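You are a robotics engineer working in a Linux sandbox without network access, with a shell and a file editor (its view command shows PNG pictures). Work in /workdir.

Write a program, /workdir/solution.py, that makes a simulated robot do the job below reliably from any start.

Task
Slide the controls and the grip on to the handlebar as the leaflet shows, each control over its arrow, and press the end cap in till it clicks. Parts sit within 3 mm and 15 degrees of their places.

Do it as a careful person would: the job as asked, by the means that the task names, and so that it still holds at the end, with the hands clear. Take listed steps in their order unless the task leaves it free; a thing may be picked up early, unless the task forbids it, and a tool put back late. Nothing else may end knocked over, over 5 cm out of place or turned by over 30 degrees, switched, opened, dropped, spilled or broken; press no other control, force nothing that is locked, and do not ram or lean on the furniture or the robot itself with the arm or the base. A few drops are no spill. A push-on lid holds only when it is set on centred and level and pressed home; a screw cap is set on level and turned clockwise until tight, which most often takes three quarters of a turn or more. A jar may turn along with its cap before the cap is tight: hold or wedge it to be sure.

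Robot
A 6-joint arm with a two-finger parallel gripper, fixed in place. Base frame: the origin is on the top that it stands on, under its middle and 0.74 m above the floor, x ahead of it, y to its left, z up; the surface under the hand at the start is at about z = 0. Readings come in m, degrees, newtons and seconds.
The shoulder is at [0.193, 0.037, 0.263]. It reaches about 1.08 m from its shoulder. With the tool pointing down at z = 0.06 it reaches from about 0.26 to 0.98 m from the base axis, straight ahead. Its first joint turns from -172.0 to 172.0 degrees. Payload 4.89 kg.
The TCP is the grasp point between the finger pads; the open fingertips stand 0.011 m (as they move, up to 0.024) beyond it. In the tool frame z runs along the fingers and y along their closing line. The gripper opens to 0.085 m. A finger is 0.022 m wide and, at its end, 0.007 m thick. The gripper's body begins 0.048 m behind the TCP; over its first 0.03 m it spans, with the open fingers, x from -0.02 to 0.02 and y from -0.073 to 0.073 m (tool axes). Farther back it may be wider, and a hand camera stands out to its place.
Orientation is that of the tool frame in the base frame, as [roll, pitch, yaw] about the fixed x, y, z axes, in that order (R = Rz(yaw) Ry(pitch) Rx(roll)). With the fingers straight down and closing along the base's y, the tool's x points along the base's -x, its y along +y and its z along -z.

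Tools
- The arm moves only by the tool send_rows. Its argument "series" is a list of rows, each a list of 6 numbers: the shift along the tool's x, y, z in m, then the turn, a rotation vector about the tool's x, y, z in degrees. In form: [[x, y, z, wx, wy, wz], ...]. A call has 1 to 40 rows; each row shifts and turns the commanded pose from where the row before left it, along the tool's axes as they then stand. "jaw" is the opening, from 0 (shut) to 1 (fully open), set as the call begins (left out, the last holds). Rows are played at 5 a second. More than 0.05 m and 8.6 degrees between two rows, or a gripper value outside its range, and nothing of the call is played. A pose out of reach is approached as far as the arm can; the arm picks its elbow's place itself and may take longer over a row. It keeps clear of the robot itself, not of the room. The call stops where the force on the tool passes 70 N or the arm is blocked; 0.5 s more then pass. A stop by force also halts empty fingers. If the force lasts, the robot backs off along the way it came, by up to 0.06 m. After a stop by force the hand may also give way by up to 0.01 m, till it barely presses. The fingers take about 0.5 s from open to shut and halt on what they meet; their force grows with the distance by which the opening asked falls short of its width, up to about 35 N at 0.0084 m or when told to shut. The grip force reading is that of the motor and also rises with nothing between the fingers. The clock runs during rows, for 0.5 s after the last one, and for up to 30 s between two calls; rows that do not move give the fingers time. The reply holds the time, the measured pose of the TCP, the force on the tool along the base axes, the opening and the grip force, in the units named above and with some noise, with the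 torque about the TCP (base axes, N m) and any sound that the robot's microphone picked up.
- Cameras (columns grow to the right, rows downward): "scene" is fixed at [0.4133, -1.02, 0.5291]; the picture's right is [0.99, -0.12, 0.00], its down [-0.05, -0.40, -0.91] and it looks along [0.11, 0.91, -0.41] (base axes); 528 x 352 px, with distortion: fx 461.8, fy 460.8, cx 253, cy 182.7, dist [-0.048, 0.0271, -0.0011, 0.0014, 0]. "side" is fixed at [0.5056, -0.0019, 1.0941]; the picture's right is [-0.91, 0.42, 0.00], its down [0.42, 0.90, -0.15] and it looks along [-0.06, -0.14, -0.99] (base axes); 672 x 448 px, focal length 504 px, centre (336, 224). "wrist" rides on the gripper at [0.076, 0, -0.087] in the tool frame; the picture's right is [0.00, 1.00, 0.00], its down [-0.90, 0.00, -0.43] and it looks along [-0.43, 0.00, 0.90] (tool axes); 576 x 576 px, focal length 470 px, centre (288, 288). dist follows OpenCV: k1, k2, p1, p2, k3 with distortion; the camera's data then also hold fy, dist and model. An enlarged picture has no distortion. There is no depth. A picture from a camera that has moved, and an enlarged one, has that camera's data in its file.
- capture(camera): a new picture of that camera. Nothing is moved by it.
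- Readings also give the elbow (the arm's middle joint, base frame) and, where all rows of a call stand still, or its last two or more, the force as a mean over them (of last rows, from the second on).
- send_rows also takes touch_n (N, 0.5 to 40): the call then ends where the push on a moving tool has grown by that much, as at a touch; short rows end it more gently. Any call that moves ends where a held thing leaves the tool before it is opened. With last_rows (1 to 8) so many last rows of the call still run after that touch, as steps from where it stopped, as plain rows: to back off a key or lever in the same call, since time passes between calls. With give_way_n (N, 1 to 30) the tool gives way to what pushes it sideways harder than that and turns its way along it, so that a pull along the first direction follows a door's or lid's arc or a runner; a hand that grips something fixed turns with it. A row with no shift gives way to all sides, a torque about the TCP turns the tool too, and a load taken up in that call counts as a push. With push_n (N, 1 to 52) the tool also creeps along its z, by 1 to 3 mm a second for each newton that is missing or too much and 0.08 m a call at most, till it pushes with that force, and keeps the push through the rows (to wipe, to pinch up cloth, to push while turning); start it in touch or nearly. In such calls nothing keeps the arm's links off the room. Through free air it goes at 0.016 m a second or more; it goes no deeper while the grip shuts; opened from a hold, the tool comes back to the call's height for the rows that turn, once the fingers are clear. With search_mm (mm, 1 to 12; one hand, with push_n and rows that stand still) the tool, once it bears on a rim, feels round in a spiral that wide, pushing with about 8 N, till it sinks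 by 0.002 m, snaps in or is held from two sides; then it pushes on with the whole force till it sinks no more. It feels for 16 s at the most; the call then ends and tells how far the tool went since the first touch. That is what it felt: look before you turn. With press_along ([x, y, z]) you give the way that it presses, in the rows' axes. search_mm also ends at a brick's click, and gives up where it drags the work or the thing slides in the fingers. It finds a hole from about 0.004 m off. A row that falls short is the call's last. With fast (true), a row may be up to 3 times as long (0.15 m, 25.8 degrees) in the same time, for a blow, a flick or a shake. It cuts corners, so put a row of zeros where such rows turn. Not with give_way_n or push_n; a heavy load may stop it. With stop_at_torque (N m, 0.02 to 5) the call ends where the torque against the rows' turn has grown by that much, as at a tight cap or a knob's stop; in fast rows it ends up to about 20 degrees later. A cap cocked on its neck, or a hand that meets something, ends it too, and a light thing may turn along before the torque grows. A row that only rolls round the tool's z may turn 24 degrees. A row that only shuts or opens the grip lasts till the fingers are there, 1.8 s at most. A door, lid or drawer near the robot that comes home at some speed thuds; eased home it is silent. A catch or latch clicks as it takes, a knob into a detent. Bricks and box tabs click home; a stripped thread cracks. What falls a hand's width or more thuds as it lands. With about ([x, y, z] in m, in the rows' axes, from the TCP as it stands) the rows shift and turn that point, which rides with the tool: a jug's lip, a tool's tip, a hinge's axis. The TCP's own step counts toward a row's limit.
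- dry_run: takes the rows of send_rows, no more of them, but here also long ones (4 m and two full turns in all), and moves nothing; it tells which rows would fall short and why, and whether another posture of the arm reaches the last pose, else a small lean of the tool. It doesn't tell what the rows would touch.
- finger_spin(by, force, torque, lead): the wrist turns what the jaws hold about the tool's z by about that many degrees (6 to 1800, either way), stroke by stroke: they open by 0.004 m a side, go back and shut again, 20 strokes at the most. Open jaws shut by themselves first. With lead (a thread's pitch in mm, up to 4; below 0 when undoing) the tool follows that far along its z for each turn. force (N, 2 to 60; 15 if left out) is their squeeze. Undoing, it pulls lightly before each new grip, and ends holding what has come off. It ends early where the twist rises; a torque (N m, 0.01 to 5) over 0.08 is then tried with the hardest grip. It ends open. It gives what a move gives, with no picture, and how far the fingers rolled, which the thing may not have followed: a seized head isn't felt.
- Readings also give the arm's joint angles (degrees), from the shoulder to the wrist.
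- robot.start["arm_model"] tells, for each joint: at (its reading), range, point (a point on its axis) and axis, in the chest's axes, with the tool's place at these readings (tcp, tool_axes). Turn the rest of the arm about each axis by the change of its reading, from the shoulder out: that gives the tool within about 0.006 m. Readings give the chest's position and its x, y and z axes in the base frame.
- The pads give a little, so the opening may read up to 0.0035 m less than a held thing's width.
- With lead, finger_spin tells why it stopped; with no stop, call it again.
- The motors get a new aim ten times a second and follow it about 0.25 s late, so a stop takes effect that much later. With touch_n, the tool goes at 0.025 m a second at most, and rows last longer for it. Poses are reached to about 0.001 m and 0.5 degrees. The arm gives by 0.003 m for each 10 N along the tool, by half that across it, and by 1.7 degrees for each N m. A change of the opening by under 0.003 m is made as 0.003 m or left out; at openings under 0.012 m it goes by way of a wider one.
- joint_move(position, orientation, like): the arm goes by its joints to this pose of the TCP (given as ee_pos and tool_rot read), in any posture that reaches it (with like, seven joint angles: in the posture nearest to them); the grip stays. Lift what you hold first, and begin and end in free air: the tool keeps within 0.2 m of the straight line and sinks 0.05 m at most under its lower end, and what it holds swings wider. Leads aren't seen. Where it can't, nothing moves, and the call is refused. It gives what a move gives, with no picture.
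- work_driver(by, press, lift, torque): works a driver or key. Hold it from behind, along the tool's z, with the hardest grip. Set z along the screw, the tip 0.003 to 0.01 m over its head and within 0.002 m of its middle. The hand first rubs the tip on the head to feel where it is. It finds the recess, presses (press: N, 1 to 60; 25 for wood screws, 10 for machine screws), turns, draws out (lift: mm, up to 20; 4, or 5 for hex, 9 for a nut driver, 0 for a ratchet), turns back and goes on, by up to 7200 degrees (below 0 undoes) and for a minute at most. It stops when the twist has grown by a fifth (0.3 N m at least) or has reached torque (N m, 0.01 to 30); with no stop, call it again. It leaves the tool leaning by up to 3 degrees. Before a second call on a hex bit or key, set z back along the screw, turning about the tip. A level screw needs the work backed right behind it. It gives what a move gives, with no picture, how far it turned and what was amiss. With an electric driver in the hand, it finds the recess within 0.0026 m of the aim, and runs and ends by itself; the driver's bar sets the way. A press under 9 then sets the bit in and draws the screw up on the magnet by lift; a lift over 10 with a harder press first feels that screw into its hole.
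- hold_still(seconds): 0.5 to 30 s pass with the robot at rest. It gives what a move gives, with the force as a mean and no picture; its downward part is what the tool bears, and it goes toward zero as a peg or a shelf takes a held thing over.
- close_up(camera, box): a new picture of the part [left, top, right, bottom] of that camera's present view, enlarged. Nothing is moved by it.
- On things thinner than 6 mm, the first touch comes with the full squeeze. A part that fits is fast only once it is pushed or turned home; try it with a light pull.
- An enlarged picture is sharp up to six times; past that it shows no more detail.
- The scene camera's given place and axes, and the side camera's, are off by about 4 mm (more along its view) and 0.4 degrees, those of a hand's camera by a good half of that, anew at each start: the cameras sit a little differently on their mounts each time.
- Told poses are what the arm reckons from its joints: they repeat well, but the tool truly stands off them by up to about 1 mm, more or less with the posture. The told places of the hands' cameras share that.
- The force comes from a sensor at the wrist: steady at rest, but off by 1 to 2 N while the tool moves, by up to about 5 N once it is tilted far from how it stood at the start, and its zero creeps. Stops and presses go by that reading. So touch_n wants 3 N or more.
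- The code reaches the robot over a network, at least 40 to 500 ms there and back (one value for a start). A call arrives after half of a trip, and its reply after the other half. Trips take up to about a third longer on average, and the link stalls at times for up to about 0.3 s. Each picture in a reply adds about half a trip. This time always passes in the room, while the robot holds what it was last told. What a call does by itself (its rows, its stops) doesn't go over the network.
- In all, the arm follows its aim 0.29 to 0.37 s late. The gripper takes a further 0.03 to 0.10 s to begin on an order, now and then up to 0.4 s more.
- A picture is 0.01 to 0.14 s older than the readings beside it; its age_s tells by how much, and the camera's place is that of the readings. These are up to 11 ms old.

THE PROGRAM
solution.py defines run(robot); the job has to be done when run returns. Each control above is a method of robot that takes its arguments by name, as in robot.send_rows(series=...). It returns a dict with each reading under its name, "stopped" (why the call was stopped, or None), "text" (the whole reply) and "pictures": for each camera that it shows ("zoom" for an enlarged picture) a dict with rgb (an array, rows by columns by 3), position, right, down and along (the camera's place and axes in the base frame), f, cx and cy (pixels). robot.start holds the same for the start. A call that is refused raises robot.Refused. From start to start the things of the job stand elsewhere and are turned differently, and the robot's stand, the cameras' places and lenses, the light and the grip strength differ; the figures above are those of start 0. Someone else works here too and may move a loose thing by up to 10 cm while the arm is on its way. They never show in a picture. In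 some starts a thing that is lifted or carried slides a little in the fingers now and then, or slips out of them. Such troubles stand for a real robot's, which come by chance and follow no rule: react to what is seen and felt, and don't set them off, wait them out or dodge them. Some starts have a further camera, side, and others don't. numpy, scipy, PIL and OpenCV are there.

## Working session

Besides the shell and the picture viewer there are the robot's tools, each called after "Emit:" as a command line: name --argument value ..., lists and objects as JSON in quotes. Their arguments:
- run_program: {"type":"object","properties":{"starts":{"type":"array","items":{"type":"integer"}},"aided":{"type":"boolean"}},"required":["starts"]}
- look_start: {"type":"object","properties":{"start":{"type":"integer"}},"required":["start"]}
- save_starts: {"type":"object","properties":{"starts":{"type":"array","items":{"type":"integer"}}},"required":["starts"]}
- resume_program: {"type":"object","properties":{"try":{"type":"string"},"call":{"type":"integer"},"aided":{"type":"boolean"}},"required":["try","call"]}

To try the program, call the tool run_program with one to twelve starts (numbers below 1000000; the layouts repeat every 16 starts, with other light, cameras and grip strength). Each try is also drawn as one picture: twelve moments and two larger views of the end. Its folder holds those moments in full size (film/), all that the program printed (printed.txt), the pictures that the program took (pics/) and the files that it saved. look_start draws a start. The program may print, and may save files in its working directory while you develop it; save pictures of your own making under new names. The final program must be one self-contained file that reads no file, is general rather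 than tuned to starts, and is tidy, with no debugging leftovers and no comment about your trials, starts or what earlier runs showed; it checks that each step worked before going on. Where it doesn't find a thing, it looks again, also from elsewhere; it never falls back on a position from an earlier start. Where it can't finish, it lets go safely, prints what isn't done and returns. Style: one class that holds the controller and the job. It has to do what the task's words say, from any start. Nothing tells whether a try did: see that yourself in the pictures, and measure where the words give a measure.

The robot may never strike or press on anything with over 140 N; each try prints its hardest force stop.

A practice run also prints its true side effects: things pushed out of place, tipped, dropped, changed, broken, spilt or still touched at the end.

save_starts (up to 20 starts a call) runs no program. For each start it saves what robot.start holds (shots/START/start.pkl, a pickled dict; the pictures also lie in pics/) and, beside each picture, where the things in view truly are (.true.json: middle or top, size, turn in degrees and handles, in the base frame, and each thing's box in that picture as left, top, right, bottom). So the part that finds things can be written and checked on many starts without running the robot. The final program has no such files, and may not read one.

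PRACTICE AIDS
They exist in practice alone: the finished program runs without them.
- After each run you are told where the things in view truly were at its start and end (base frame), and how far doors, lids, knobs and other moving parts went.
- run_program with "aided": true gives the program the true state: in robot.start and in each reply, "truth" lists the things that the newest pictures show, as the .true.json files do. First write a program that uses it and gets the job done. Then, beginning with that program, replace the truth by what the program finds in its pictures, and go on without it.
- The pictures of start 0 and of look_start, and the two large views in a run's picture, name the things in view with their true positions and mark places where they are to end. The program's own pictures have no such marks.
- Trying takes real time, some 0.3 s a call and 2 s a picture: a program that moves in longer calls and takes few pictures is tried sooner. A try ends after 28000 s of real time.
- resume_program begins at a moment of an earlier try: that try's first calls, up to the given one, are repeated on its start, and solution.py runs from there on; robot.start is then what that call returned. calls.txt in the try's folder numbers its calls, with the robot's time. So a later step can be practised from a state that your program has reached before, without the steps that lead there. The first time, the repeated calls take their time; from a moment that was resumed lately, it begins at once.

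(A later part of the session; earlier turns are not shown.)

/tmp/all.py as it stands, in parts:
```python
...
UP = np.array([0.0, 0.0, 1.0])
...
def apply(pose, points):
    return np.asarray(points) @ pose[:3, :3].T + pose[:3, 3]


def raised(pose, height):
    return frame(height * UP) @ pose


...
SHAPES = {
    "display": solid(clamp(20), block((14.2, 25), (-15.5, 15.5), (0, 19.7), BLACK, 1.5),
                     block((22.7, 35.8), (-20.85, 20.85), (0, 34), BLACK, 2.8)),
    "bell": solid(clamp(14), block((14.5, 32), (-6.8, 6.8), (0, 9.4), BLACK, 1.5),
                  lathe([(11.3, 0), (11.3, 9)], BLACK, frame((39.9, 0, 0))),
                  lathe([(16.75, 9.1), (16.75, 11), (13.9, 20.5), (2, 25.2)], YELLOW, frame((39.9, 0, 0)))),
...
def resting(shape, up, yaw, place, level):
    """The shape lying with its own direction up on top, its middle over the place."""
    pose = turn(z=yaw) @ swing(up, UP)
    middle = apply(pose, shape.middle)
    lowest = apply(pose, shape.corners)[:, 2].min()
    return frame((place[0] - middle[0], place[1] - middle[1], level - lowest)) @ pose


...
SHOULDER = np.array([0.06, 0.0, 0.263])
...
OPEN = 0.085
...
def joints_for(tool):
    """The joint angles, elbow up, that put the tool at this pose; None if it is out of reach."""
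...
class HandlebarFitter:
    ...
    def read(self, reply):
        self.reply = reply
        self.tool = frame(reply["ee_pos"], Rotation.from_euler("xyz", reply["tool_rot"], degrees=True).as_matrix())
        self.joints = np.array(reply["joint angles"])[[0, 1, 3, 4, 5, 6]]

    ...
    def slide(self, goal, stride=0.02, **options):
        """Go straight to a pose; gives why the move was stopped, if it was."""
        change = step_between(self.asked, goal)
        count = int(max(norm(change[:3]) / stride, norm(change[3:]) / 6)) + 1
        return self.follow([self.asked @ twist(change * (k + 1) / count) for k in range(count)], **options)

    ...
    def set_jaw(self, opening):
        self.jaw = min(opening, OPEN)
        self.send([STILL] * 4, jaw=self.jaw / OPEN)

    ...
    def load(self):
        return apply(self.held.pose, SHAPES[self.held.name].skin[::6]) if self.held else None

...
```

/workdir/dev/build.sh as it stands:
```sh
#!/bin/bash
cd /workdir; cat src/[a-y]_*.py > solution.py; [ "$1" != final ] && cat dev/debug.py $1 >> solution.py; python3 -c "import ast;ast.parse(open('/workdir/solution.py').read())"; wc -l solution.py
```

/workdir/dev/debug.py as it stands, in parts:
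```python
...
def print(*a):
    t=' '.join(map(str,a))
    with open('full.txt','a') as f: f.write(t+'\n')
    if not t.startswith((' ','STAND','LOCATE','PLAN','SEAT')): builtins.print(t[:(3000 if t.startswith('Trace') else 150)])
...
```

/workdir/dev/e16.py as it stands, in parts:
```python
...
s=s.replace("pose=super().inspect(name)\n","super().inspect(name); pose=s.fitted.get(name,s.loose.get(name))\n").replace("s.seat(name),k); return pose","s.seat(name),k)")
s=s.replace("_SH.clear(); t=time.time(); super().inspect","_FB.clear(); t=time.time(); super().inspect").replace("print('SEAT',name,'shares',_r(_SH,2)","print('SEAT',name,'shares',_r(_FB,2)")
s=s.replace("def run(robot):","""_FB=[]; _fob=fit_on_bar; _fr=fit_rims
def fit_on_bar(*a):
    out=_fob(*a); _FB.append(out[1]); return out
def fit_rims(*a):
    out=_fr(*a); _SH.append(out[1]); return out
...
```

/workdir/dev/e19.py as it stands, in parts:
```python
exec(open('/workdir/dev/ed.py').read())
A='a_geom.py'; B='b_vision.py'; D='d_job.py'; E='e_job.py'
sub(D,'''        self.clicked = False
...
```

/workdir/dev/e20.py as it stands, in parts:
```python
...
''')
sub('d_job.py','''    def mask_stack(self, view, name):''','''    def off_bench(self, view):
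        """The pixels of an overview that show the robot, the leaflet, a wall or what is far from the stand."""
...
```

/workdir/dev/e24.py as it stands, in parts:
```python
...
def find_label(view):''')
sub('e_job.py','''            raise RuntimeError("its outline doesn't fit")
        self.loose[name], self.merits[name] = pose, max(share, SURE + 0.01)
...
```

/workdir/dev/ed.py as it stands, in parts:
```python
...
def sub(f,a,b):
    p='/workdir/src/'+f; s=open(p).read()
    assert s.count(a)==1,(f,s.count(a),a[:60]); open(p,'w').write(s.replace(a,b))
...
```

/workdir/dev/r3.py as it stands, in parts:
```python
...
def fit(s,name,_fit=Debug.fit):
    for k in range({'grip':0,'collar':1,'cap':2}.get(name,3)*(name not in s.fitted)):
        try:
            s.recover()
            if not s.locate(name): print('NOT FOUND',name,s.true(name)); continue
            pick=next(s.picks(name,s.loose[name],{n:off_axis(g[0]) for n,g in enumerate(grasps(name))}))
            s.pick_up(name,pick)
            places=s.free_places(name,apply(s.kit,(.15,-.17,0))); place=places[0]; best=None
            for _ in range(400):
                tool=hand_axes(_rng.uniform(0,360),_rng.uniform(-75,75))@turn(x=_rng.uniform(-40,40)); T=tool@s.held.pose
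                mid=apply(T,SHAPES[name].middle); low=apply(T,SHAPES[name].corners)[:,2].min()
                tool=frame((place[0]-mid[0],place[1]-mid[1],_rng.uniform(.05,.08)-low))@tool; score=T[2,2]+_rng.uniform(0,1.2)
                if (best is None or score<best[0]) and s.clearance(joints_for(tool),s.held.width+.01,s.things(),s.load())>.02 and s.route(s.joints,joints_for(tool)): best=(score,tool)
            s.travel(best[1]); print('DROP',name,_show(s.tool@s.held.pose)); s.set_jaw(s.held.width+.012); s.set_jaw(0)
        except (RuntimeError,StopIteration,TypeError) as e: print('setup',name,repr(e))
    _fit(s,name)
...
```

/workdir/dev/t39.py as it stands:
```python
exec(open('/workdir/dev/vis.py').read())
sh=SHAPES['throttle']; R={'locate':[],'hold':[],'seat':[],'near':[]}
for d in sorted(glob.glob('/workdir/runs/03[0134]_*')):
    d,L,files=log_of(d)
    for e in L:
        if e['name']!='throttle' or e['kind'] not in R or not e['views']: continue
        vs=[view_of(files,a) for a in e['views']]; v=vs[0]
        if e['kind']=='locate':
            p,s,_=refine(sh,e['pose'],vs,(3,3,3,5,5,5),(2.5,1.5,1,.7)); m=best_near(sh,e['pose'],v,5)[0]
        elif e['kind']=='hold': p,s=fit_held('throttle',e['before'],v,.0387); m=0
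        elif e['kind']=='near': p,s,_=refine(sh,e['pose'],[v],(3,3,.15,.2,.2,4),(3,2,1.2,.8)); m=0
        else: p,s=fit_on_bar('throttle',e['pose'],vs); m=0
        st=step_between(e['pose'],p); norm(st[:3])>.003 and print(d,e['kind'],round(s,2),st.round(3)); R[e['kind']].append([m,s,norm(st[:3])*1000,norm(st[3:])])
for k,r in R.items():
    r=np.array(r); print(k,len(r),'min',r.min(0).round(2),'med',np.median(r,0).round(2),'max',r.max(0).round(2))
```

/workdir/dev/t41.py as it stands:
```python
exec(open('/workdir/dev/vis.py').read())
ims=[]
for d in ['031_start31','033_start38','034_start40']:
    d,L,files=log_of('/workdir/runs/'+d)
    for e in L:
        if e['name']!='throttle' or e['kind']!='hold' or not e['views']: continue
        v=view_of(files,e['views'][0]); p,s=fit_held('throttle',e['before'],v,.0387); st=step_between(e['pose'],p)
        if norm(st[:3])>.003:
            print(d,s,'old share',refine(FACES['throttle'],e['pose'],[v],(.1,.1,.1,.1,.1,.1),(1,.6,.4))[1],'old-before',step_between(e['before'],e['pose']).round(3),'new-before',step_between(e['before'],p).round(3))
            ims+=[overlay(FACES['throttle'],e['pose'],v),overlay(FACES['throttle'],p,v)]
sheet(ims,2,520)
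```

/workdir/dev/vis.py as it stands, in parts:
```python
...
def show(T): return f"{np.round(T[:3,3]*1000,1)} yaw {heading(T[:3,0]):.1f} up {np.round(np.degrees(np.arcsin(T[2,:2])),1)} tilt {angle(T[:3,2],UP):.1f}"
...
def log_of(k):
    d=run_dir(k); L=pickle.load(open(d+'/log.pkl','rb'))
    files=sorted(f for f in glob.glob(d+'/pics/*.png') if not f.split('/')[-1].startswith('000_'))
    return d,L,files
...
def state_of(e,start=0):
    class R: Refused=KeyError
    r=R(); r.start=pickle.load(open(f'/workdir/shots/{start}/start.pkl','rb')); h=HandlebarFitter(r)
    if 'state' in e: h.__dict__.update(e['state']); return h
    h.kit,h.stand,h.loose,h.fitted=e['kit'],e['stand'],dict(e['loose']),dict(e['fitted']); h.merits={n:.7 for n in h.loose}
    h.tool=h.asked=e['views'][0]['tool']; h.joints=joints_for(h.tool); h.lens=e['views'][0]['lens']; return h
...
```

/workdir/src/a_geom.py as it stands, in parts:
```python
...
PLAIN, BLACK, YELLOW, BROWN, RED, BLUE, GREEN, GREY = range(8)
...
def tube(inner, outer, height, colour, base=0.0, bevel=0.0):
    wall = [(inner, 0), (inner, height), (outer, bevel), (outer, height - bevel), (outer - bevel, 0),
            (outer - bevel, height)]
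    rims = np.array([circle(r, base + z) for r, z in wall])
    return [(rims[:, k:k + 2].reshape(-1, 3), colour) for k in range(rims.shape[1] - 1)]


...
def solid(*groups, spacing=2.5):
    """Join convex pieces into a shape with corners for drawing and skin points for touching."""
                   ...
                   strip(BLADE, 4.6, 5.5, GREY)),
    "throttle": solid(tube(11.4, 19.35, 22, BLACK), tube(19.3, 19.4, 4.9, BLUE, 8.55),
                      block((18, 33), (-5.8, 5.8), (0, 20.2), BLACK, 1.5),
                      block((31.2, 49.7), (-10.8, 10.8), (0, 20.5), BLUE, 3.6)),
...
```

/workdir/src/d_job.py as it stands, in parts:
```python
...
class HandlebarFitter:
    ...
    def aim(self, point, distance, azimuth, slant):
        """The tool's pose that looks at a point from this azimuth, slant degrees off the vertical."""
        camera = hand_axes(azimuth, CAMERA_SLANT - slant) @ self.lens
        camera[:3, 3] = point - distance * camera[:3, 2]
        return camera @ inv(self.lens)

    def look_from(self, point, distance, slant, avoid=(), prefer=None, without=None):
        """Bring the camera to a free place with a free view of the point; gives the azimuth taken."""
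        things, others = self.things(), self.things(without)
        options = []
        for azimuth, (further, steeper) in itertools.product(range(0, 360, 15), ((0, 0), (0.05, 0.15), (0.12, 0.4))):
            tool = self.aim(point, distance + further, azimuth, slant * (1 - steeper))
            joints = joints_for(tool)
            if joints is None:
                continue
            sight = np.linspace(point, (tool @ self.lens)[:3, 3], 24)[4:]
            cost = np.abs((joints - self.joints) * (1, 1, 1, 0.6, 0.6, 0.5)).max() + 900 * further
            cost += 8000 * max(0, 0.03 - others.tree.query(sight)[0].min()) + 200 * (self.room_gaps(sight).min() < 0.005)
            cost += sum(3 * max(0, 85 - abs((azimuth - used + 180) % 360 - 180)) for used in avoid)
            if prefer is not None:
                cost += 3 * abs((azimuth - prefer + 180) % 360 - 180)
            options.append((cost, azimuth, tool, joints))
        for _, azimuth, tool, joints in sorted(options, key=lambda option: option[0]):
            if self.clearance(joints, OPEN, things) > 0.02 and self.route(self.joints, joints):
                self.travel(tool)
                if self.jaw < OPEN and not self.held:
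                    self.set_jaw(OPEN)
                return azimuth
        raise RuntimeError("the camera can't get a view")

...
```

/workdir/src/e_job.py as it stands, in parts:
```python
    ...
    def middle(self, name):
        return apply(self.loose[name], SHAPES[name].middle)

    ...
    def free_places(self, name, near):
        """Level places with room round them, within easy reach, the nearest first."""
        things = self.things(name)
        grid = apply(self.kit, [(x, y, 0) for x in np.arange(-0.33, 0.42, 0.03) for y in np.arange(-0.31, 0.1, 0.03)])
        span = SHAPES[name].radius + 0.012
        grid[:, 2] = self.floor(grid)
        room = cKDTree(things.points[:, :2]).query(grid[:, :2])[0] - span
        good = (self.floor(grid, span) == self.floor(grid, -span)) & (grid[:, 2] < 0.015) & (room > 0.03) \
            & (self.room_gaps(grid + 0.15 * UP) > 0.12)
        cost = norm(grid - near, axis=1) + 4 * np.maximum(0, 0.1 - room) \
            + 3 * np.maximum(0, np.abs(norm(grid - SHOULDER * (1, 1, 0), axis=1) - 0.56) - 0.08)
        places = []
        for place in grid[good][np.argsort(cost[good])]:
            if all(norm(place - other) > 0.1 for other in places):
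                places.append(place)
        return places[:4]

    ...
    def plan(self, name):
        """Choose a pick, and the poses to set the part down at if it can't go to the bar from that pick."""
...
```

View /workdir/pics/a.png

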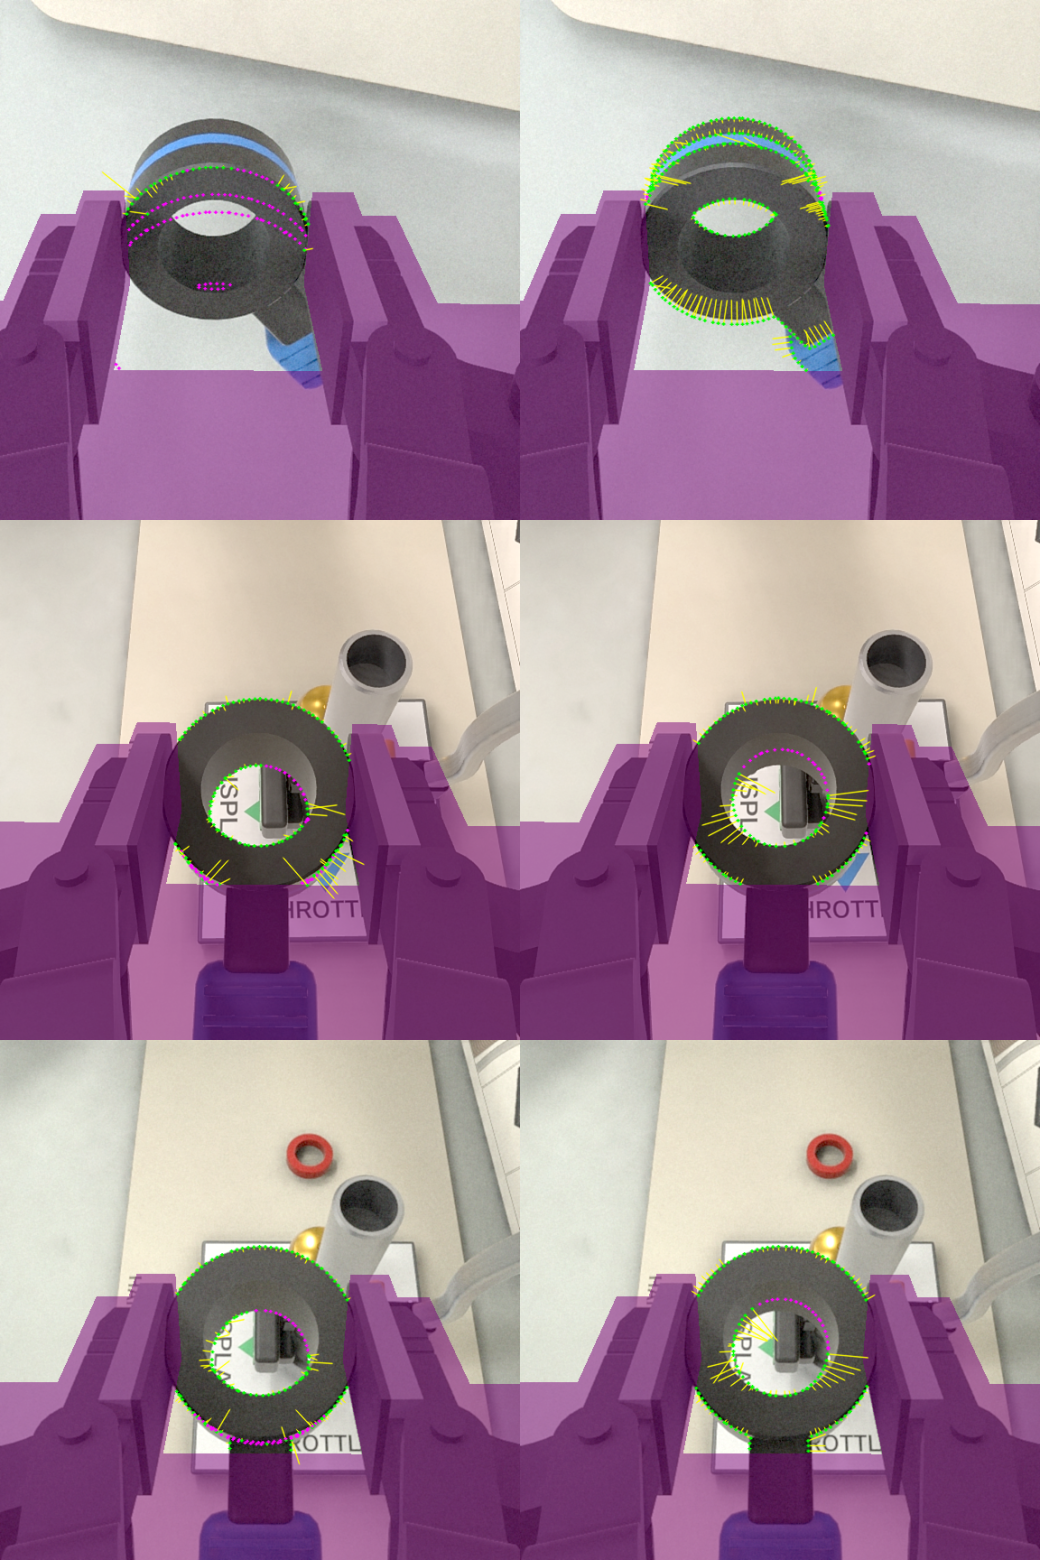

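```bash
cd /workdir; cp -r src /tmp/src_before_e25; cat > dev/e25.py <<'E'
exec(open('/workdir/dev/ed.py').read())
E
cat dev/ed.py; python3 - <<'E'
import re
def sub(f,a,b):
    p='/workdir/src/'+f; s=open(p).read(); assert s.count(a)==1,(f,a,s.count(a)); open(p,'w').write(s.replace(a,b))
sub('a_geom.py','''solid(tube(11.4, 19.35, 22, BLACK), tube(19.3, 19.4, 4.9, BLUE, 8.55),
''','''solid(tube(11.4, 19.35, 8.55, BLACK), tube(11.4, 19.35, 8.55, BLACK, 13.45),
                      tube(11.4, 19, 4.9, BLACK, 8.55), tube(19, 19.35, 4.9, BLUE, 8.55),
''')
E
timeout 550 python3 dev/t39.py
```

```text
import re
def sub(f,a,b):
    p='/workdir/src/'+f; s=open(p).read()
    assert s.count(a)==1,(f,s.count(a),a[:60]); open(p,'w').write(s.replace(a,b))
def between(f,a,b,new):
    p='/workdir/src/'+f; s=open(p).read()
    assert s.count(a)==1,(f,s.count(a),a); i=s.index(a); j=s.index(b,i+1) if b else len(s)
    open(p,'w').write(s[:i]+new+s[j:])
def method(f,name,new):
    """replace a def (function or method) by name"""
    p='/workdir/src/'+f; s=open(p).read()
    m=re.search(r'^( *)def '+name+r'\(',s,re.M); ind=m.group(1)
    e=re.search(r'\n+(?='+(ind+r'(def |# ----|@)|' if ind else '')+r'[^\s])',s[m.end():]); j=m.end()+e.start() if e else len(s.rstrip())
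    open(p,'w').write(s[:m.start()]+new.strip('\n')+s[j:])
/workdir/runs/031_start31 hold 0.83 [ 2.000e-03 -2.000e-03 -2.200e-02 -4.586e+00 -5.461e+00  1.823e+00]
/workdir/runs/033_start39 hold 0.87 [ 0.003  0.004 -0.     0.003  0.07   0.51 ]
/workdir/runs/034_start41 seat 0.04 [ 1.000e-03 -1.000e-03 -3.000e-03 -6.090e-01 -5.490e-01  1.314e+00]
/workdir/runs/034_start41 seat 0.03 [ 1.000e-03 -1.000e-03 -3.000e-03 -3.380e-01 -1.181e+00  2.299e+00]
/workdir/runs/034_start41 seat 0.03 [ 1.000e-03 -1.000e-03 -3.000e-03 -7.770e-01 -4.570e-01  3.197e+00]
/workdir/runs/034_start41 seat 0.01 [ 1.000e-03 -0.000e+00 -3.000e-03  4.900e-02 -3.500e-01  1.869e+00]
/workdir/runs/034_start41 seat 0.03 [ 1.000e-03 -0.000e+00 -3.000e-03  5.760e-01 -3.200e-02  2.285e+00]
/workdir/runs/034_start41 seat 0.02 [ 1.00e-03 -0.00e+00 -3.00e-03  3.88e-01 -5.50e-02  1.66e+00]
/workdir/runs/034_start41 seat 0.03 [ 1.000e-03 -0.000e+00 -4.000e-03 -1.172e+00 -9.210e-01  2.293e+00]
/workdir/runs/034_start41 seat 0.03 [ 1.000e-03 -0.000e+00 -3.000e-03  2.650e-01 -1.470e-01  3.152e+00]
locate 36 min [0.63 0.63 0.03 0.08] med [0.86 0.69 0.38 0.72] max [0.92 0.89 0.95 2.91]
hold 49 min [0.   0.66 0.01 0.03] med [0.   0.87 0.14 0.25] max [ 0.    0.99 22.46  7.36]
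seat 46 min [0.   0.01 0.09 0.08] med [0.   0.81 0.4  1.04] max [0.   0.85 3.93 5.03]
near 34 min [0.   0.55 0.19 0.14] med [0.   0.72 0.58 0.25] max [0.   0.9  1.32 1.3 ]
```

```bash
cd /workdir; sed -i "s/\['031_start31','033_start38','034_start40'\]/['033_start39']/" dev/t41.py; python3 dev/t41.py; grep -v '^    #' runs/034_start41/full.txt | grep -v 'spot time' | grep -A30 'FIT throttle' | cut -c1-190 | head -36
```

```text
/workdir/runs/033_start39 0.8703703703703703 old share 0.9444444444444444 old-before [0.000e+00 1.000e-03 0.000e+00 5.300e-02 4.780e-01 2.447e+00] new-before [ 0.004  0.005 -0.     0.056  0.548  2.957]
  FIT throttle call 262 t 587.0
LOCATE throttle merit 0.85 share 0.79 [515.7, -156.0, 20.9] yaw 40.1 up [0.4, 0.2] tilt 179.6 TRUE [540.0, -135.9] z[0.0, 22.0] yaw -140.0 tilt 180 (1.1s)
  RIBS None kept [515.7, -156.0, 20.9] yaw 40.1 up [0.4, 0.2] tilt 179.6
PLAN throttle cost -16.0 lean 45 az -180 w 38.7 open 55 q [-59.0, 37.0, 137.0, 165.0, 45.0, 77.0] RESTAGE (9.6s)
  TAKE share [0.65] shift [0.7, 0.9, 0.1] w 0.0388
  HOLD throttle change [-0.0, 0.4, -1.1, 0.1, 0.4, -0.1] shares [0.94] in tool [3.7, -0.2, 9.3] axis -0.1 [515.9, -154.6, 71.2] yaw 40.3 up [0.9, 0.0] tilt 179.1 TRUE [540.0, -134.9] z[49.0,
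throttle: it isn't where it was
SEAT throttle shares [0.0, 0.03, 0.03, 0.06, 0.02, 0.04] None TRUE [515.3, -144.0] z[0.0, 70.0] yaw 0.0 tilt 90 (14s)
SEAT throttle shares [0.0, 0.03, 0.03, 0.03, 0.05, 0.06] None TRUE [515.3, -144.0] z[0.0, 70.0] yaw 0.0 tilt 90 (14s)
SEAT throttle shares [0.0, 0.03, 0.04, 0.06, 0.04, 0.03] None TRUE [515.3, -144.0] z[0.0, 70.0] yaw 0.0 tilt 90 (15s)
SEAT throttle shares [0.03, 0.02, 0.05, 0.06, 0.06, 0.03] None TRUE [515.3, -144.0] z[0.0, 70.0] yaw 0.0 tilt 90 (17s)
SEAT throttle shares [0.0, 0.02, 0.03, 0.04, 0.05, 0.03] None TRUE [515.3, -144.0] z[0.0, 70.0] yaw 0.0 tilt 90 (24s)
SEAT throttle shares [0.0, 0.03, 0.03, 0.04, 0.03, 0.06] None TRUE [515.3, -144.0] z[0.0, 70.0] yaw 0.0 tilt 90 (15s)
SEAT throttle shares [0.0, 0.02, 0.06, 0.03, 0.03, 0.05] None TRUE [515.3, -144.0] z[0.0, 70.0] yaw 0.0 tilt 90 (16s)
SEAT throttle shares [0.0, 0.03, 0.04, 0.06, 0.03, 0.04] None TRUE [515.3, -144.0] z[0.0, 70.0] yaw 0.0 tilt 90 (16s)
Not done: the throttle isn't at its place: it isn't to be seen; not on the bar: throttle, collar, grip, cap
END real 1303 cpu 164 calls 487 pictures 188 sim 1028.1
```

View /workdir/pics/a.png

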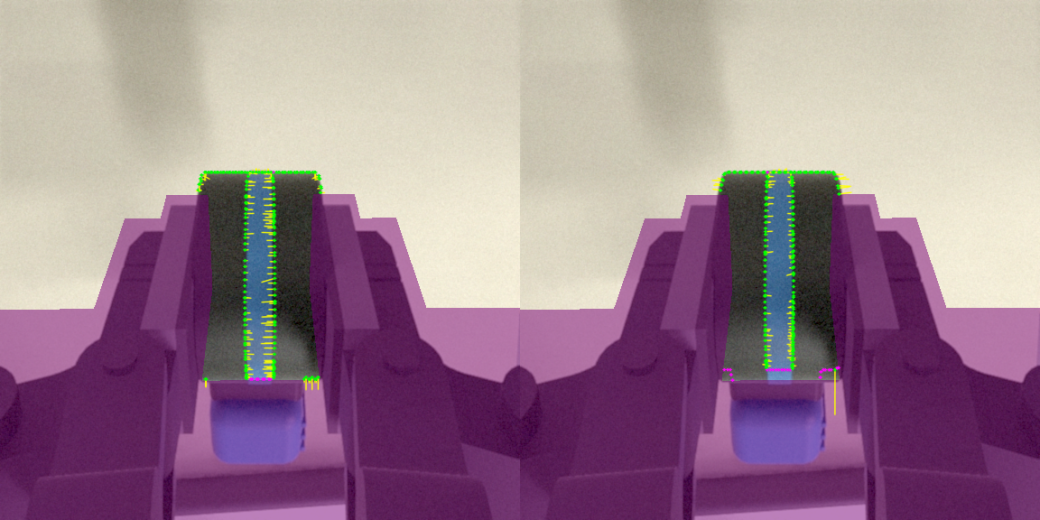

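```bash
cd /workdir; cat dev/t34.py; cat dev/t22.py; cat dev/chaos.py
```

```text
# replay all logged overviews through spot_parts; compare with where the part was next measured
exec(open('/workdir/dev/vis.py').read())
for d in sorted(sum([glob.glob('/workdir/runs/'+p+'_*') for p in sys.argv[1:]],[])):
    d,L,files=log_of(d); out=[]; t=time.time()
    for i,e in enumerate(L):
        if e['kind']!='survey': continue
        v=view_of(files,e['views'][0]); h=state_of(e); h.merits=dict(e['merits'])
        v.fingers=grown(draw(hand_at(round(float(e['views'][0]['opening']),3)).shape,v.tool,v)[0],0.004*v.f)
        old=dict(h.loose); h.spot_parts(v)
        for n,p in h.loose.items():
            if old.get(n) is p: continue
            nxt=[x for x in L[i:] if x['kind']=='locate' and x['name']==n and x['share']>.5][:1]
            c=apply(p,SHAPES[n].middle)
            err=norm(c-apply(nxt[0]['pose'],SHAPES[n].middle)) if nxt else -1
            out.append(f"{n[:3]}{h.merits[n]:.2f}"+('' if 0<=err<.02 else f"(!{i}:{c[0]:.2f},{c[1]:.2f} err{err:.2f})"))
        out+=[f'LOST-{n}' for n in old if n not in h.loose]
    print(d.split('/')[-1],f'{time.time()-t:.0f}s',' '.join(out))
# random drops: t22.py seed count [names]
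import sys; A=sys.argv[1:]; sys.argv=sys.argv[:1]
exec(open('/workdir/dev/t12.py').read())
def case(seed,names):
    rng=np.random.default_rng(seed); i=rng.integers(16); h=world(i); n=rng.choice(names); sh=SHAPES[n]
    for m in ORDER[:ORDER.index(n)]: del h.loose[m]; h.fitted[m]=h.seat(m)
    up=RESTS[n][rng.integers(len(RESTS[n]))]; home=h.loose[n][:3,3]
    while True:
        p=home+(h.stand[:3,3]-home)*rng.uniform()+rng.normal(size=3)*0.05
        if seed>=5000: p=h.stand[:3,3]+rng.normal(size=3)*0.04
        T=resting(sh,up,rng.uniform(0,360),p,float(h.floor(p))); sk=apply(T,sh.skin)
        if h.things(n).tree.query(sk)[0].min()>0.001 and h.room_gaps(sk).min()>-0.0005: break
    h.loose[n]=T; return h,n,i,up
if __name__=='__main__':
  for seed in (map(int,A[0].split(",")) if "," in A[0] else range(int(A[0]),int(A[0])+int(A[1]))):
    h,n,i,up=case(seed,A[2:] or ORDER); sh=SHAPES[n]; out=f'{seed} L{i} {n} {up} at {np.round(apply(inv(h.kit)@h.loose[n],sh.middle)[:2]*1000).tolist()}'; t=time.time()
    for k in range(6):
        try: p,tg=h.plan(n)
        except RuntimeError as e: out+=f' FAIL {e}'; break
        if p is None:
            try: r=h.plan_rake(n)
            except RuntimeError as e: out+=' FAIL rake'; break
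            T=frame(r.shift)@h.loose[n]; sk=apply(T,sh.skin); T=raised(T,-np.min(sk[:,2]-h.floor(sk))); h.loose[n]=T; out+=f' RAKE lean {angle(r.start[:3,2],-UP):.0f} to {np.round(apply(inv(h.kit)@T,sh.middle)[:2]*1000).tolist()}'; continue
        if not tg: out+=' mount'; break
        T=h.plan_put(n,p.hold,p.width,tg).target; u=T[2,:3]; out+=f' -> {np.round(u,1).tolist()}'
        if n not in ROUND and min(angle(u,r) for r in RESTS[n])>5: T=resting(sh,UP,heading(T[:3,0]),T[:3,3],float(h.floor(T[:3,3]))); out+='(topple)'
        h.loose[n]=T
    else: out+=' LOOP'
    print(out,f'{time.time()-t:.0f}s',flush=True)
# practice only: let parts go in mid-carry, to exercise the recovery
_rng=np.random.default_rng(); _dropped=collections.Counter()
_travel=Debug.travel; _sight=Debug.sight_bar
def _drop(s):
    _dropped[s.held.name]+=1; print('DROP',s.held.name,_show(inv(s.stand)@s.tool@s.held.pose))
    s.send([STILL]*3,jaw=min(1,(s.held.width+.008)/OPEN)); s.send([STILL]*4,jaw=s.jaw/OPEN)
def travel(s,goal):
    if s.held and s.holding() and _dropped[s.held.name]<1 and _rng.uniform()<.75:
        way=s.route(s.joints,joints_for(goal))
        if way:
            js=np.concatenate([np.linspace(a,b,int(np.abs(np.subtract(a,b)).max())+2) for a,b in zip(way,way[1:])])
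            try: _travel(s,arm_at(js[int(_rng.uniform(.05,.999)*len(js))])[0])
            except RuntimeError as e: print('chaos',e)
            if s.holding(): _drop(s)
            raise RuntimeError('dropped')
    _travel(s,goal)
Debug.travel=travel
```

```bash
cd /workdir; cat > dev/e25.py <<'E'
exec(open('/workdir/dev/ed.py').read())
sub('d_job.py','''        for azimuth, (further, steeper) in itertools.product(range(0, 360, 15), ((0, 0), (0.05, 0.15), (0.12, 0.4))):
            tool = self.aim(point, distance + further, azimuth, slant * (1 - steeper))
''','''        stances = ((0, slant), (0.05, 0.85 * slant), (0.12, 0.6 * slant), (0.04, slant + 16), (0.1, min(slant + 34, 62)))
        for azimuth, (further, tilt) in itertools.product(range(0, 360, 15), stances):
            tool = self.aim(point, distance + further, azimuth, tilt)
''')
sub('d_job.py','''            cost = np.abs((joints - self.joints) * (1, 1, 1, 0.6, 0.6, 0.5)).max() + 900 * further
''','''            cost = np.abs((joints - self.joints) * (1, 1, 1, 0.6, 0.6, 0.5)).max()
            cost += 900 * further + (400 + 5 * (tilt - slant)) * (tilt > slant + 5)
''')
sub('e_job.py','''"""Level places with room round them, within easy reach, the nearest first."""''','''"""Level places with room round them, within easy reach and well in from the table's edge, the nearest first."""''')
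sub('e_job.py','''            + 3 * np.maximum(0, np.abs(norm(grid - SHOULDER * (1, 1, 0), axis=1) - 0.56) - 0.08)
''','''            + 3 * np.maximum(0, np.abs(norm(grid - SHOULDER * (1, 1, 0), axis=1) - 0.56) - 0.08) \\
            + 2 * np.maximum(0, -0.2 - apply(inv(self.kit), grid)[:, 1])
''')
E
python3 dev/e25.py; cat > dev/t42.py <<'E'
exec(open('/workdir/dev/vis.py').read())
d,L,files=log_of('/workdir/runs/035_start44')
e=[e for e in L if e['kind']=='error' and 'camera' in e['name']][0]; h=state_of(e,12)
def travel(g): h.tool=h.asked=g; h.joints=joints_for(g); print('go',show(g),h.joints.round())
h.travel=travel; h.set_jaw=lambda o:None
p=h.middle('display'); t=time.time()
print(h.look_from(p,.3,10,without='display'),time.time()-t); used=[]
for _ in range(2): used.append(h.look_from(p,.28,44,used,without='display')); print(used,time.time()-t)
h.loose['display']=resting(SHAPES['display'],(-1,0,0),-144,(-.055,-.655),0)
pk,tg=h.plan('display'); print(pk and pk.cost,tg and len(tg),time.time()-t)
E
python3 dev/t42.py; timeout 400 python3 dev/t34.py 034 035 | cut -c1-400
```

```text
go [ 116.7 -657.6  245.6] yaw -0.0 up [-18.5   0. ] tilt 161.5 [-90.  28.  86. 115. 108.  90.]
0 0.22102975845336914
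go [  33.  -657.6  159.5] yaw -0.0 up [-18.5   0. ] tilt 161.5 [-97.  33.  94. 129. 108.  82.]
[0] 0.30030369758605957
go [ -64.1 -746.9  159.5] yaw -90.0 up [-18.5   0. ] tilt 161.5 [-108.   54.   49.   86.   96.  163.]
[0, 270] 0.4148256778717041
-15.625 38 4.565655469894409
```

```bash
cd /workdir; sed -i "s#glob.glob('/workdir/runs/'+p+'_\*')#glob.glob('/workdir/runs/'+p+'*')#" dev/t34.py; time timeout 560 python3 -u dev/t34.py 031_start30 031_start33 034_start41 | cut -c1-600
```

```text
031_start30 24s col0.89 bel0.87 dis0.82 lev0.63 cap0.86 thr0.78 gri0.66 dis0.83 dis0.86 lev0.68 lev0.59
031_start33 27s dis0.90 col0.86 lev0.75 cap0.44 cap0.85 thr0.82 gri0.70 bel0.79
034_start41 123s dis0.91 lev0.86 col0.55(!1:0.44,-0.48 err-1.00) cap0.87(!2:0.44,-0.48 err-1.00) bel0.84 gri0.69(!2:0.19,-0.33 err-1.00) thr0.69 col0.65(!2:0.36,-0.45 err-1.00) dis0.86 thr0.70(!63:0.53,-0.14 err-1.00) thr0.70(!66:0.53,-0.14 err-1.00) thr0.67(!72:0.53,-0.14 err-1.00) thr0.71(!75:0.53,-0.14 err-1.00) thr0.72(!77:0.53,-0.14 err-1.00) thr0.67(!81:0.53,-0.14 err-1.00) thr0.66(!82:0.53,-0.14 err-1.00) thr0.66(!84:0.53,-0.14 err-1.00) thr0.80(!86:0.53,-0.14 err-1.00) thr0.70(!90:0.53,-0.15 err-1.00) thr0.70(!93:0.53,-0.14 err-1.00) thr0.68(!99:0.53,-0.14 err-1.00) thr0.71(!102:0.53,-
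real	2m54.936s
user	2m54.989s
sys	0m0.224s
```

```bash
cd /workdir; python3 - <<'E'
s=open('dev/r3.py').read()
s=s.replace("_rng.uniform(.05,.08)","_rng.uniform(.02,.035)").replace("s.load())>.02","s.load())>.012").replace("s.set_jaw(s.held.width+.012); s.set_jaw(0)","s.set_jaw(min(OPEN,s.held.width+.02)); s.last_held_at=[s.tool[:3,3]*(1,1,0)+.02*UP]; s.held=None; s.slide(raised(s.asked,.06))").replace("{'grip':0,'collar':1,'cap':2}.get(name,3)","{'grip':0,'collar':1,'cap':1}.get(name,2)")
open('dev/r3.py','w').write(s)
E
bash dev/build.sh dev/r3.py
```

```text
1958 solution.py
```

Emit:
run_program --starts '[42,43,44,45]' --aided true

```text
start 42: the program ran to its end; ended at 1513 s after 605 calls; force stops 0; side effects: none; picture: runs/036_start42/film.png
truly, at the start (base frame, m): clip-on display middle [0.307, -0.318, 0.026], turned -59.0 degrees; bike bell middle [0.179, -0.537, 0.018], turned -60.0 degrees; cut-out brake lever middle [0.314, -0.169, 0.073], turned -97.0 degrees; blue paddle throttle middle [0.182, -0.758, 0.016], turned 152.0 degrees; grip collar middle [0.429, -0.33, 0.014], turned -115.0 degrees; rubber grip middle [0.304, -0.59, 0.054], turned 164.0 degrees; bar end cap middle [0.361, -0.654, 0.021], turned -85.0 degrees; handlebar leaflet middle [0.575, -0.16, 0.133], turned -92.0 degrees; handlebar stand middle [0.335, -0.46, 0.118], turned -90.0 degrees; handlebar kit board middle [0.325, -0.46, 0.005], turned -90.0 degrees
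truly, at the end (base frame, m): clip-on display middle [0.328, -0.46, 0.066], turned -91.0 degrees; bike bell middle [0.336, -0.443, 0.082], turned 179.0 degrees; cut-out brake lever middle [0.36, -0.458, 0.147], turned 89.0 degrees; blue paddle throttle middle [0.336, -0.475, 0.114], turned 3.0 degrees; grip collar middle [0.336, -0.46, 0.13], turned 160.0 degrees; rubber grip middle [0.336, -0.46, 0.18], turned 112.0 degrees; bar end cap middle [0.335, -0.46, 0.224], turned -179.0 degrees; handlebar stand middle [0.335, -0.46, 0.118], turned -90.0 degrees; handlebar kit board middle [0.325, -0.46, 0.005], turned -90.0 degrees; handlebar leaflet middle [0.575, -0.16, 0.133], turned -92.0 degrees
DROP display [127.5, -635.8, 49.8] yaw 0.3 up [61.4, 10.5] tilt 63.7
DROP display [103.6, -629.7, 59.2] yaw -16.9 up [-55.5, 17.7] tilt 61.4
DROP bell [149.2, -504.3, 72.6] yaw -67.6 up [-54.1, 29.6] tilt 71.6
DROP bell [157.9, -534.3, 56.6] yaw 150.9 up [-3.7, 19.9] tilt 159.7
DROP lever [160.1, -522.2, 71.7] yaw 139.2 up [-62.3, -24.3] tilt 77.6
DROP lever [137.6, -505.4, 94.3] yaw -88.4 up [6.0, -57.3] tilt 122.0
DROP throttle [156.4, -599.1, 62.2] yaw -91.7 up [-52.5, 31.0] tilt 71.0
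DROP throttle [153.9, -611.9, 51.0] yaw -90.7 up [58.4, 19.0] tilt 65.7
DROP collar [151.3, -612.0, 49.6] yaw -143.0 up [-69.9, 5.7] tilt 70.8
DROP cap [152.9, -602.7, 45.2] yaw -158.5 up [-72.6, -10.5] tilt 76.3
All parts are at their places.
END real 1707 cpu 210 calls 605 pictures 182 sim 1512.1

start 43: the program ran to its end; ended at 1426 s after 606 calls; force stops 0; side effects: none; picture: runs/036_start43/film.png
truly, at the start (base frame, m): clip-on display middle [0.453, 0.071, 0.026], turned 84.0 degrees; bike bell middle [0.472, -0.291, 0.013], turned 40.0 degrees; cut-out brake lever middle [0.325, -0.01, 0.073], turned 90.0 degrees; blue paddle throttle middle [0.658, -0.416, 0.02], turned 5.0 degrees; grip collar middle [0.501, 0.019, 0.014], turned -46.0 degrees; rubber grip middle [0.738, -0.313, 0.054], turned -127.0 degrees; bar end cap middle [0.662, -0.055, 0.012], turned 100.0 degrees; handlebar leaflet middle [0.544, 0.195, 0.133], turned -43.0 degrees
truly, at the end (base frame, m): clip-on display middle [0.557, -0.164, 0.066], turned -46.0 degrees; bike bell middle [0.55, -0.146, 0.082], turned -136.0 degrees; cut-out brake lever middle [0.579, -0.141, 0.147], turned 134.0 degrees; blue paddle throttle middle [0.574, -0.169, 0.114], turned 48.0 degrees; grip collar middle [0.562, -0.16, 0.13], turned -115.0 degrees; rubber grip middle [0.562, -0.159, 0.18], turned -174.0 degrees; bar end cap middle [0.562, -0.159, 0.224], turned -112.0 degrees; handlebar stand middle [0.562, -0.159, 0.118], turned -45.0 degrees; handlebar kit board middle [0.555, -0.166, 0.005], turned -45.0 degrees; handlebar leaflet middle [0.544, 0.195, 0.133], turned -43.0 degrees
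DROP display [530.4, -467.8, 58.4] yaw 159.0 up [-61.5, -3.0] tilt 61.7
DROP display [512.2, -476.0, 58.2] yaw 69.1 up [18.3, -11.9] tilt 157.9
DROP bell [482.5, -368.7, 40.0] yaw 0.5 up [51.5, -37.8] tilt 83.7
DROP bell [506.3, -348.8, 84.2] yaw -176.8 up [-70.4, -11.6] tilt 74.4
DROP lever [475.2, -367.7, 108.3] yaw 63.1 up [-4.7, 60.3] tilt 119.3
DROP lever [483.1, -374.8, 108.2] yaw 92.0 up [1.6, 54.0] tilt 125.9
DROP throttle [543.6, -386.6, 66.4] yaw -130.1 up [-65.5, -4.4] tilt 65.9
DROP throttle [527.3, -382.9, 50.5] yaw -38.4 up [2.8, 54.6] tilt 125.3
DROP collar [538.0, -396.6, 50.9] yaw -179.7 up [-60.2, -16.3] tilt 65.8
DROP cap [533.9, -389.4, 55.7] yaw 54.0 up [-56.7, 20.1] tilt 115.4
All parts are at their places.
END real 1549 cpu 178 calls 606 pictures 192 sim 1425.3

start 44: the program ran to its end; ended at 1951 s after 723 calls; force stops 0; side effects: none; picture: runs/036_start44/film.png
truly, at the start (base frame, m): clip-on display middle [0.257, -0.188, 0.024], turned 119.0 degrees; bike bell middle [0.196, -0.657, 0.022], turned 171.0 degrees; cut-out brake lever middle [0.289, -0.268, 0.073], turned 76.0 degrees; blue paddle throttle middle [0.139, -0.819, 0.011], turned 48.0 degrees; grip collar middle [0.41, -0.509, 0.01], turned -52.0 degrees; rubber grip middle [0.359, -0.777, 0.054], turned -147.0 degrees; bar end cap middle [0.428, -0.725, 0.012], turned -171.0 degrees; handlebar stand middle [0.285, -0.51, 0.118], turned -90.0 degrees; handlebar kit board middle [0.275, -0.51, 0.005], turned -90.0 degrees
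truly, at the end (base frame, m): clip-on display middle [0.278, -0.51, 0.066], turned -91.0 degrees; bike bell middle [0.285, -0.493, 0.082], turned 178.0 degrees; cut-out brake lever middle [0.309, -0.508, 0.147], turned 90.0 degrees; blue paddle throttle middle [0.285, -0.525, 0.114], turned 3.0 degrees; grip collar middle [0.285, -0.51, 0.13], turned -160.0 degrees; rubber grip middle [0.285, -0.51, 0.18], turned 122.0 degrees; bar end cap middle [0.285, -0.51, 0.224], turned -65.0 degrees; handlebar stand middle [0.285, -0.51, 0.118], turned -90.0 degrees; handlebar kit board middle [0.275, -0.51, 0.005], turned -90.0 degrees; handlebar leaflet middle [0.521, -0.252, 0.133], turned -88.0 degrees
DROP display [84.4, -522.6, 46.0] yaw 175.4 up [77.6, 9.4] tilt 82.0
DROP display [90.2, -513.5, 78.7] yaw 86.9 up [-16.7, 13.9] tilt 158.0
DROP bell [100.8, -635.6, 53.4] yaw 21.9 up [68.3, -12.0] tilt 72.2
DROP bell [85.4, -613.0, 46.9] yaw -29.7 up [-4.9, 59.5] tilt 120.0
DROP lever [105.6, -619.1, 81.0] yaw -96.3 up [-61.1, 26.5] tilt 79.2
DROP lever [93.9, -614.5, 131.4] yaw -53.5 up [-18.1, 45.7] tilt 128.7
lever: there is no free way for the arm
DROP throttle [91.3, -638.4, 50.4] yaw 115.8 up [47.3, 24.3] tilt 57.4
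DROP throttle [107.2, -641.6, 55.5] yaw 108.9 up [-7.9, -51.6] tilt 127.2
DROP collar [95.2, -629.7, 44.3] yaw -168.8 up [-6.6, -12.4] tilt 165.8
DROP cap [103.1, -637.2, 33.2] yaw 126.7 up [-62.9, -5.4] tilt 63.5
All parts are at their places.
END real 2170 cpu 271 calls 723 pictures 211 sim 1950.2

start 45: the program ran to its end; ended at 1629 s after 684 calls; force stops 0; side effects: none; picture: runs/036_start45/film.png
truly, at the start (base frame, m): clip-on display middle [0.621, -0.261, 0.026], turned -80.0 degrees; bike bell middle [0.419, -0.166, 0.013], turned -1.0 degrees; cut-out brake lever middle [0.705, -0.41, 0.073], turned 144.0 degrees; blue paddle throttle middle [0.178, -0.199, 0.018], turned -110.0 degrees; grip collar middle [0.6, -0.364, 0.014], turned -29.0 degrees; rubber grip middle [0.185, -0.349, 0.054], turned -15.0 degrees; bar end cap middle [0.357, -0.529, 0.012], turned 121.0 degrees; handlebar stand middle [0.44, -0.335, 0.118], turned -180.0 degrees; handlebar kit board middle [0.44, -0.325, 0.004], turned -180.0 degrees
truly, at the end (base frame, m): clip-on display middle [0.44, -0.328, 0.066], turned -180.0 degrees; bike bell middle [0.458, -0.335, 0.082], turned 92.0 degrees; cut-out brake lever middle [0.443, -0.36, 0.147], turned 1.0 degrees; blue paddle throttle middle [0.426, -0.336, 0.114], turned -87.0 degrees; grip collar middle [0.441, -0.336, 0.13], turned -21.0 degrees; rubber grip middle [0.441, -0.336, 0.18], turned -68.0 degrees; bar end cap middle [0.441, -0.336, 0.224], turned -14.0 degrees; handlebar stand middle [0.441, -0.336, 0.118], turned 180.0 degrees; handlebar kit board middle [0.44, -0.325, 0.004], turned -180.0 degrees; handlebar leaflet middle [0.737, -0.578, 0.133], turned -179.0 degrees
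DROP display [588.8, -133.6, 72.3] yaw 87.8 up [-55.8, -0.7] tilt 124.1
DROP display [570.5, -140.8, 68.4] yaw 25.6 up [-59.3, 18.4] tilt 66.3
display: it isn't in the fingers as it should be
display: it isn't where it was
display: it sits too awkwardly in the fingers
DROP bell [523.1, -127.9, 75.4] yaw -49.5 up [-70.8, 8.8] tilt 73.0
DROP bell [517.3, -130.4, 76.8] yaw -32.5 up [-67.4, 9.3] tilt 69.7
bell: the arm didn't arrive (stopped in row 15: the held thing left the tool; the commanded pose is now the measured one)
setup lever RuntimeError("it isn't in the fingers as it should be")
DROP lever [518.2, -136.0, 84.5] yaw 2.2 up [-75.3, 13.0] tilt 83.3
DROP throttle [543.7, -142.6, 68.9] yaw -133.7 up [-28.4, 55.3] tilt 108.3
setup throttle RuntimeError("the arm didn't arrive (stopped in row 5: the held thing left the tool; the commanded pose is now the measured one)")
setup collar RuntimeError("the arm didn't arrive (stopped in row 10: the held thing left the tool; the commanded pose is now the measured one)")
DROP cap [517.2, -143.1, 42.5] yaw -23.5 up [-72.5, -4.4] tilt 73.1
All parts are at their places.
END real 1819 cpu 199 calls 684 pictures 204 sim 1628.7
```

```bash
cd /workdir; bash dev/build.sh final; awk 'length>120 {print FILENAME":"FNR": "$0}' src/*.py; python3 -m pyflakes solution.py 2>&1 | head; python3 - <<'E'
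import ast,re,collections
s=open('/workdir/solution.py').read(); t=ast.parse(s)
names=[n.name for n in ast.walk(t) if isinstance(n,ast.FunctionDef)]+[x.id for n in t.body if isinstance(n,ast.Assign) for tg in n.targets for x in ast.walk(tg) if isinstance(x,ast.Name)]
for n in names:
    if len(re.findall(r'\b'+n+r'\b',s))<2: print('unused',n)
for a in set(re.findall(r'self\.(\w+)',s)):
    if len(re.findall(r'\b'+a+r'\b',s))<2: print('attr',a)
for f in ast.walk(t):
    if isinstance(f,ast.FunctionDef):
        st={x.id for x in ast.walk(f) if isinstance(x,ast.Name) and isinstance(x.ctx,ast.Store)}|{a.arg for a in f.args.args}; ld={x.id for x in ast.walk(f) if isinstance(x,ast.Name) and isinstance(x.ctx,ast.Load)}
        u=st-ld-{'_','self'}
        if u: print(f.name,u)
print([f.name for f in ast.walk(t) if isinstance(f,ast.FunctionDef) and not ast.get_docstring(f) and f.end_lineno-f.lineno>8])
E
```

```text
1827 solution.py
src/b_vision.py:176:     return pose, np.mean([refine(shape, pose, [view], (0.3, 0.3, 0.3, 0.1, 0.1, 0.1), (1.5, 1, 0.7))[1] for view in views])
src/b_vision.py:210:     """Whether the throttle's paddle is ribbed on the face that is its top at this pose; None if that is out of sight."""
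src/c_arm.py:124:     return [pinch((x, 0, z), (1, 0, 0), high - low, (x, 0, bottom), (x, 0, top), (x, -half_width, z), (x, half_width, z))]
src/d_job.py:203:             return all(gap(joints) > min(margin, *(least + 0.001 * np.abs(joints - end).max() for end, least, _, _ in ends))
src/d_job.py:214:         ways = [[tuple(joints) for k, joints in enumerate(way) if k == 0 or np.any(joints != way[k - 1])] for way in ways]
src/d_job.py:233:         stances = ((0, slant), (0.05, 0.85 * slant), (0.12, 0.6 * slant), (0.04, slant + 16), (0.1, min(slant + 34, 62)))
src/d_job.py:242:             cost += 8000 * max(0, 0.03 - others.tree.query(sight)[0].min()) + 200 * (self.room_gaps(sight).min() < 0.005)
src/d_job.py:387:         if share > 0.4 and (share > fits[0][1] + 0.05 or norm(step_between(self.stand, stand) * (1e3, 1e3, 0, 0, 0, 1)) > 2.5):
src/e_job.py:53:         for point, slant in [(point, 5) for point in first] + [(apply(self.kit, (x, y, 0.02)), s) for x, y, s in places]:
src/e_job.py:174:             if self.clearance(joints_for(clear), opening, things) > 0.008 and self.free_line(tool, clear, opening, things):
src/e_job.py:194:                          if self.clearance(joints_for(raised(tool, drop)), opening, things) > min(margin + MM, 2.2 * MM)), None)
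src/e_job.py:201:                     best = SimpleNamespace(cost=cost, yaw=yaw, seat=seat, tool=tool, over=over, drop=drop, opening=opening)
src/e_job.py:335:         """For a part that is hemmed in: how the shut fingers get behind it, and the shift that takes it into the open."""
src/e_job.py:348:         shifts = [shift for shift in shifts if min(room(k * shift) for k in (0.1, 0.3, 0.6, 1)) > min(room(0), 0.004) - MM]
src/e_job.py:349:         for shift, lean, azimuth in itertools.product(sorted(shifts, key=room, reverse=True), (0, 30, 50, 65), range(0, 360, 30)):
src/e_job.py:556:             if self.thread_grip(mount, nudge * MM * mount.tool[:3, 0]) if name == "grip" else self.thread(mount, unloaded):
src/e_job.py:706:             print(f"Not done: {error}; not on the bar: {', '.join(n for n in ORDER if n not in self.fitted) or 'nothing'}")
python3.13: No module named pyflakes
unused __init__
['__init__', 'find_stand', 'run']
```

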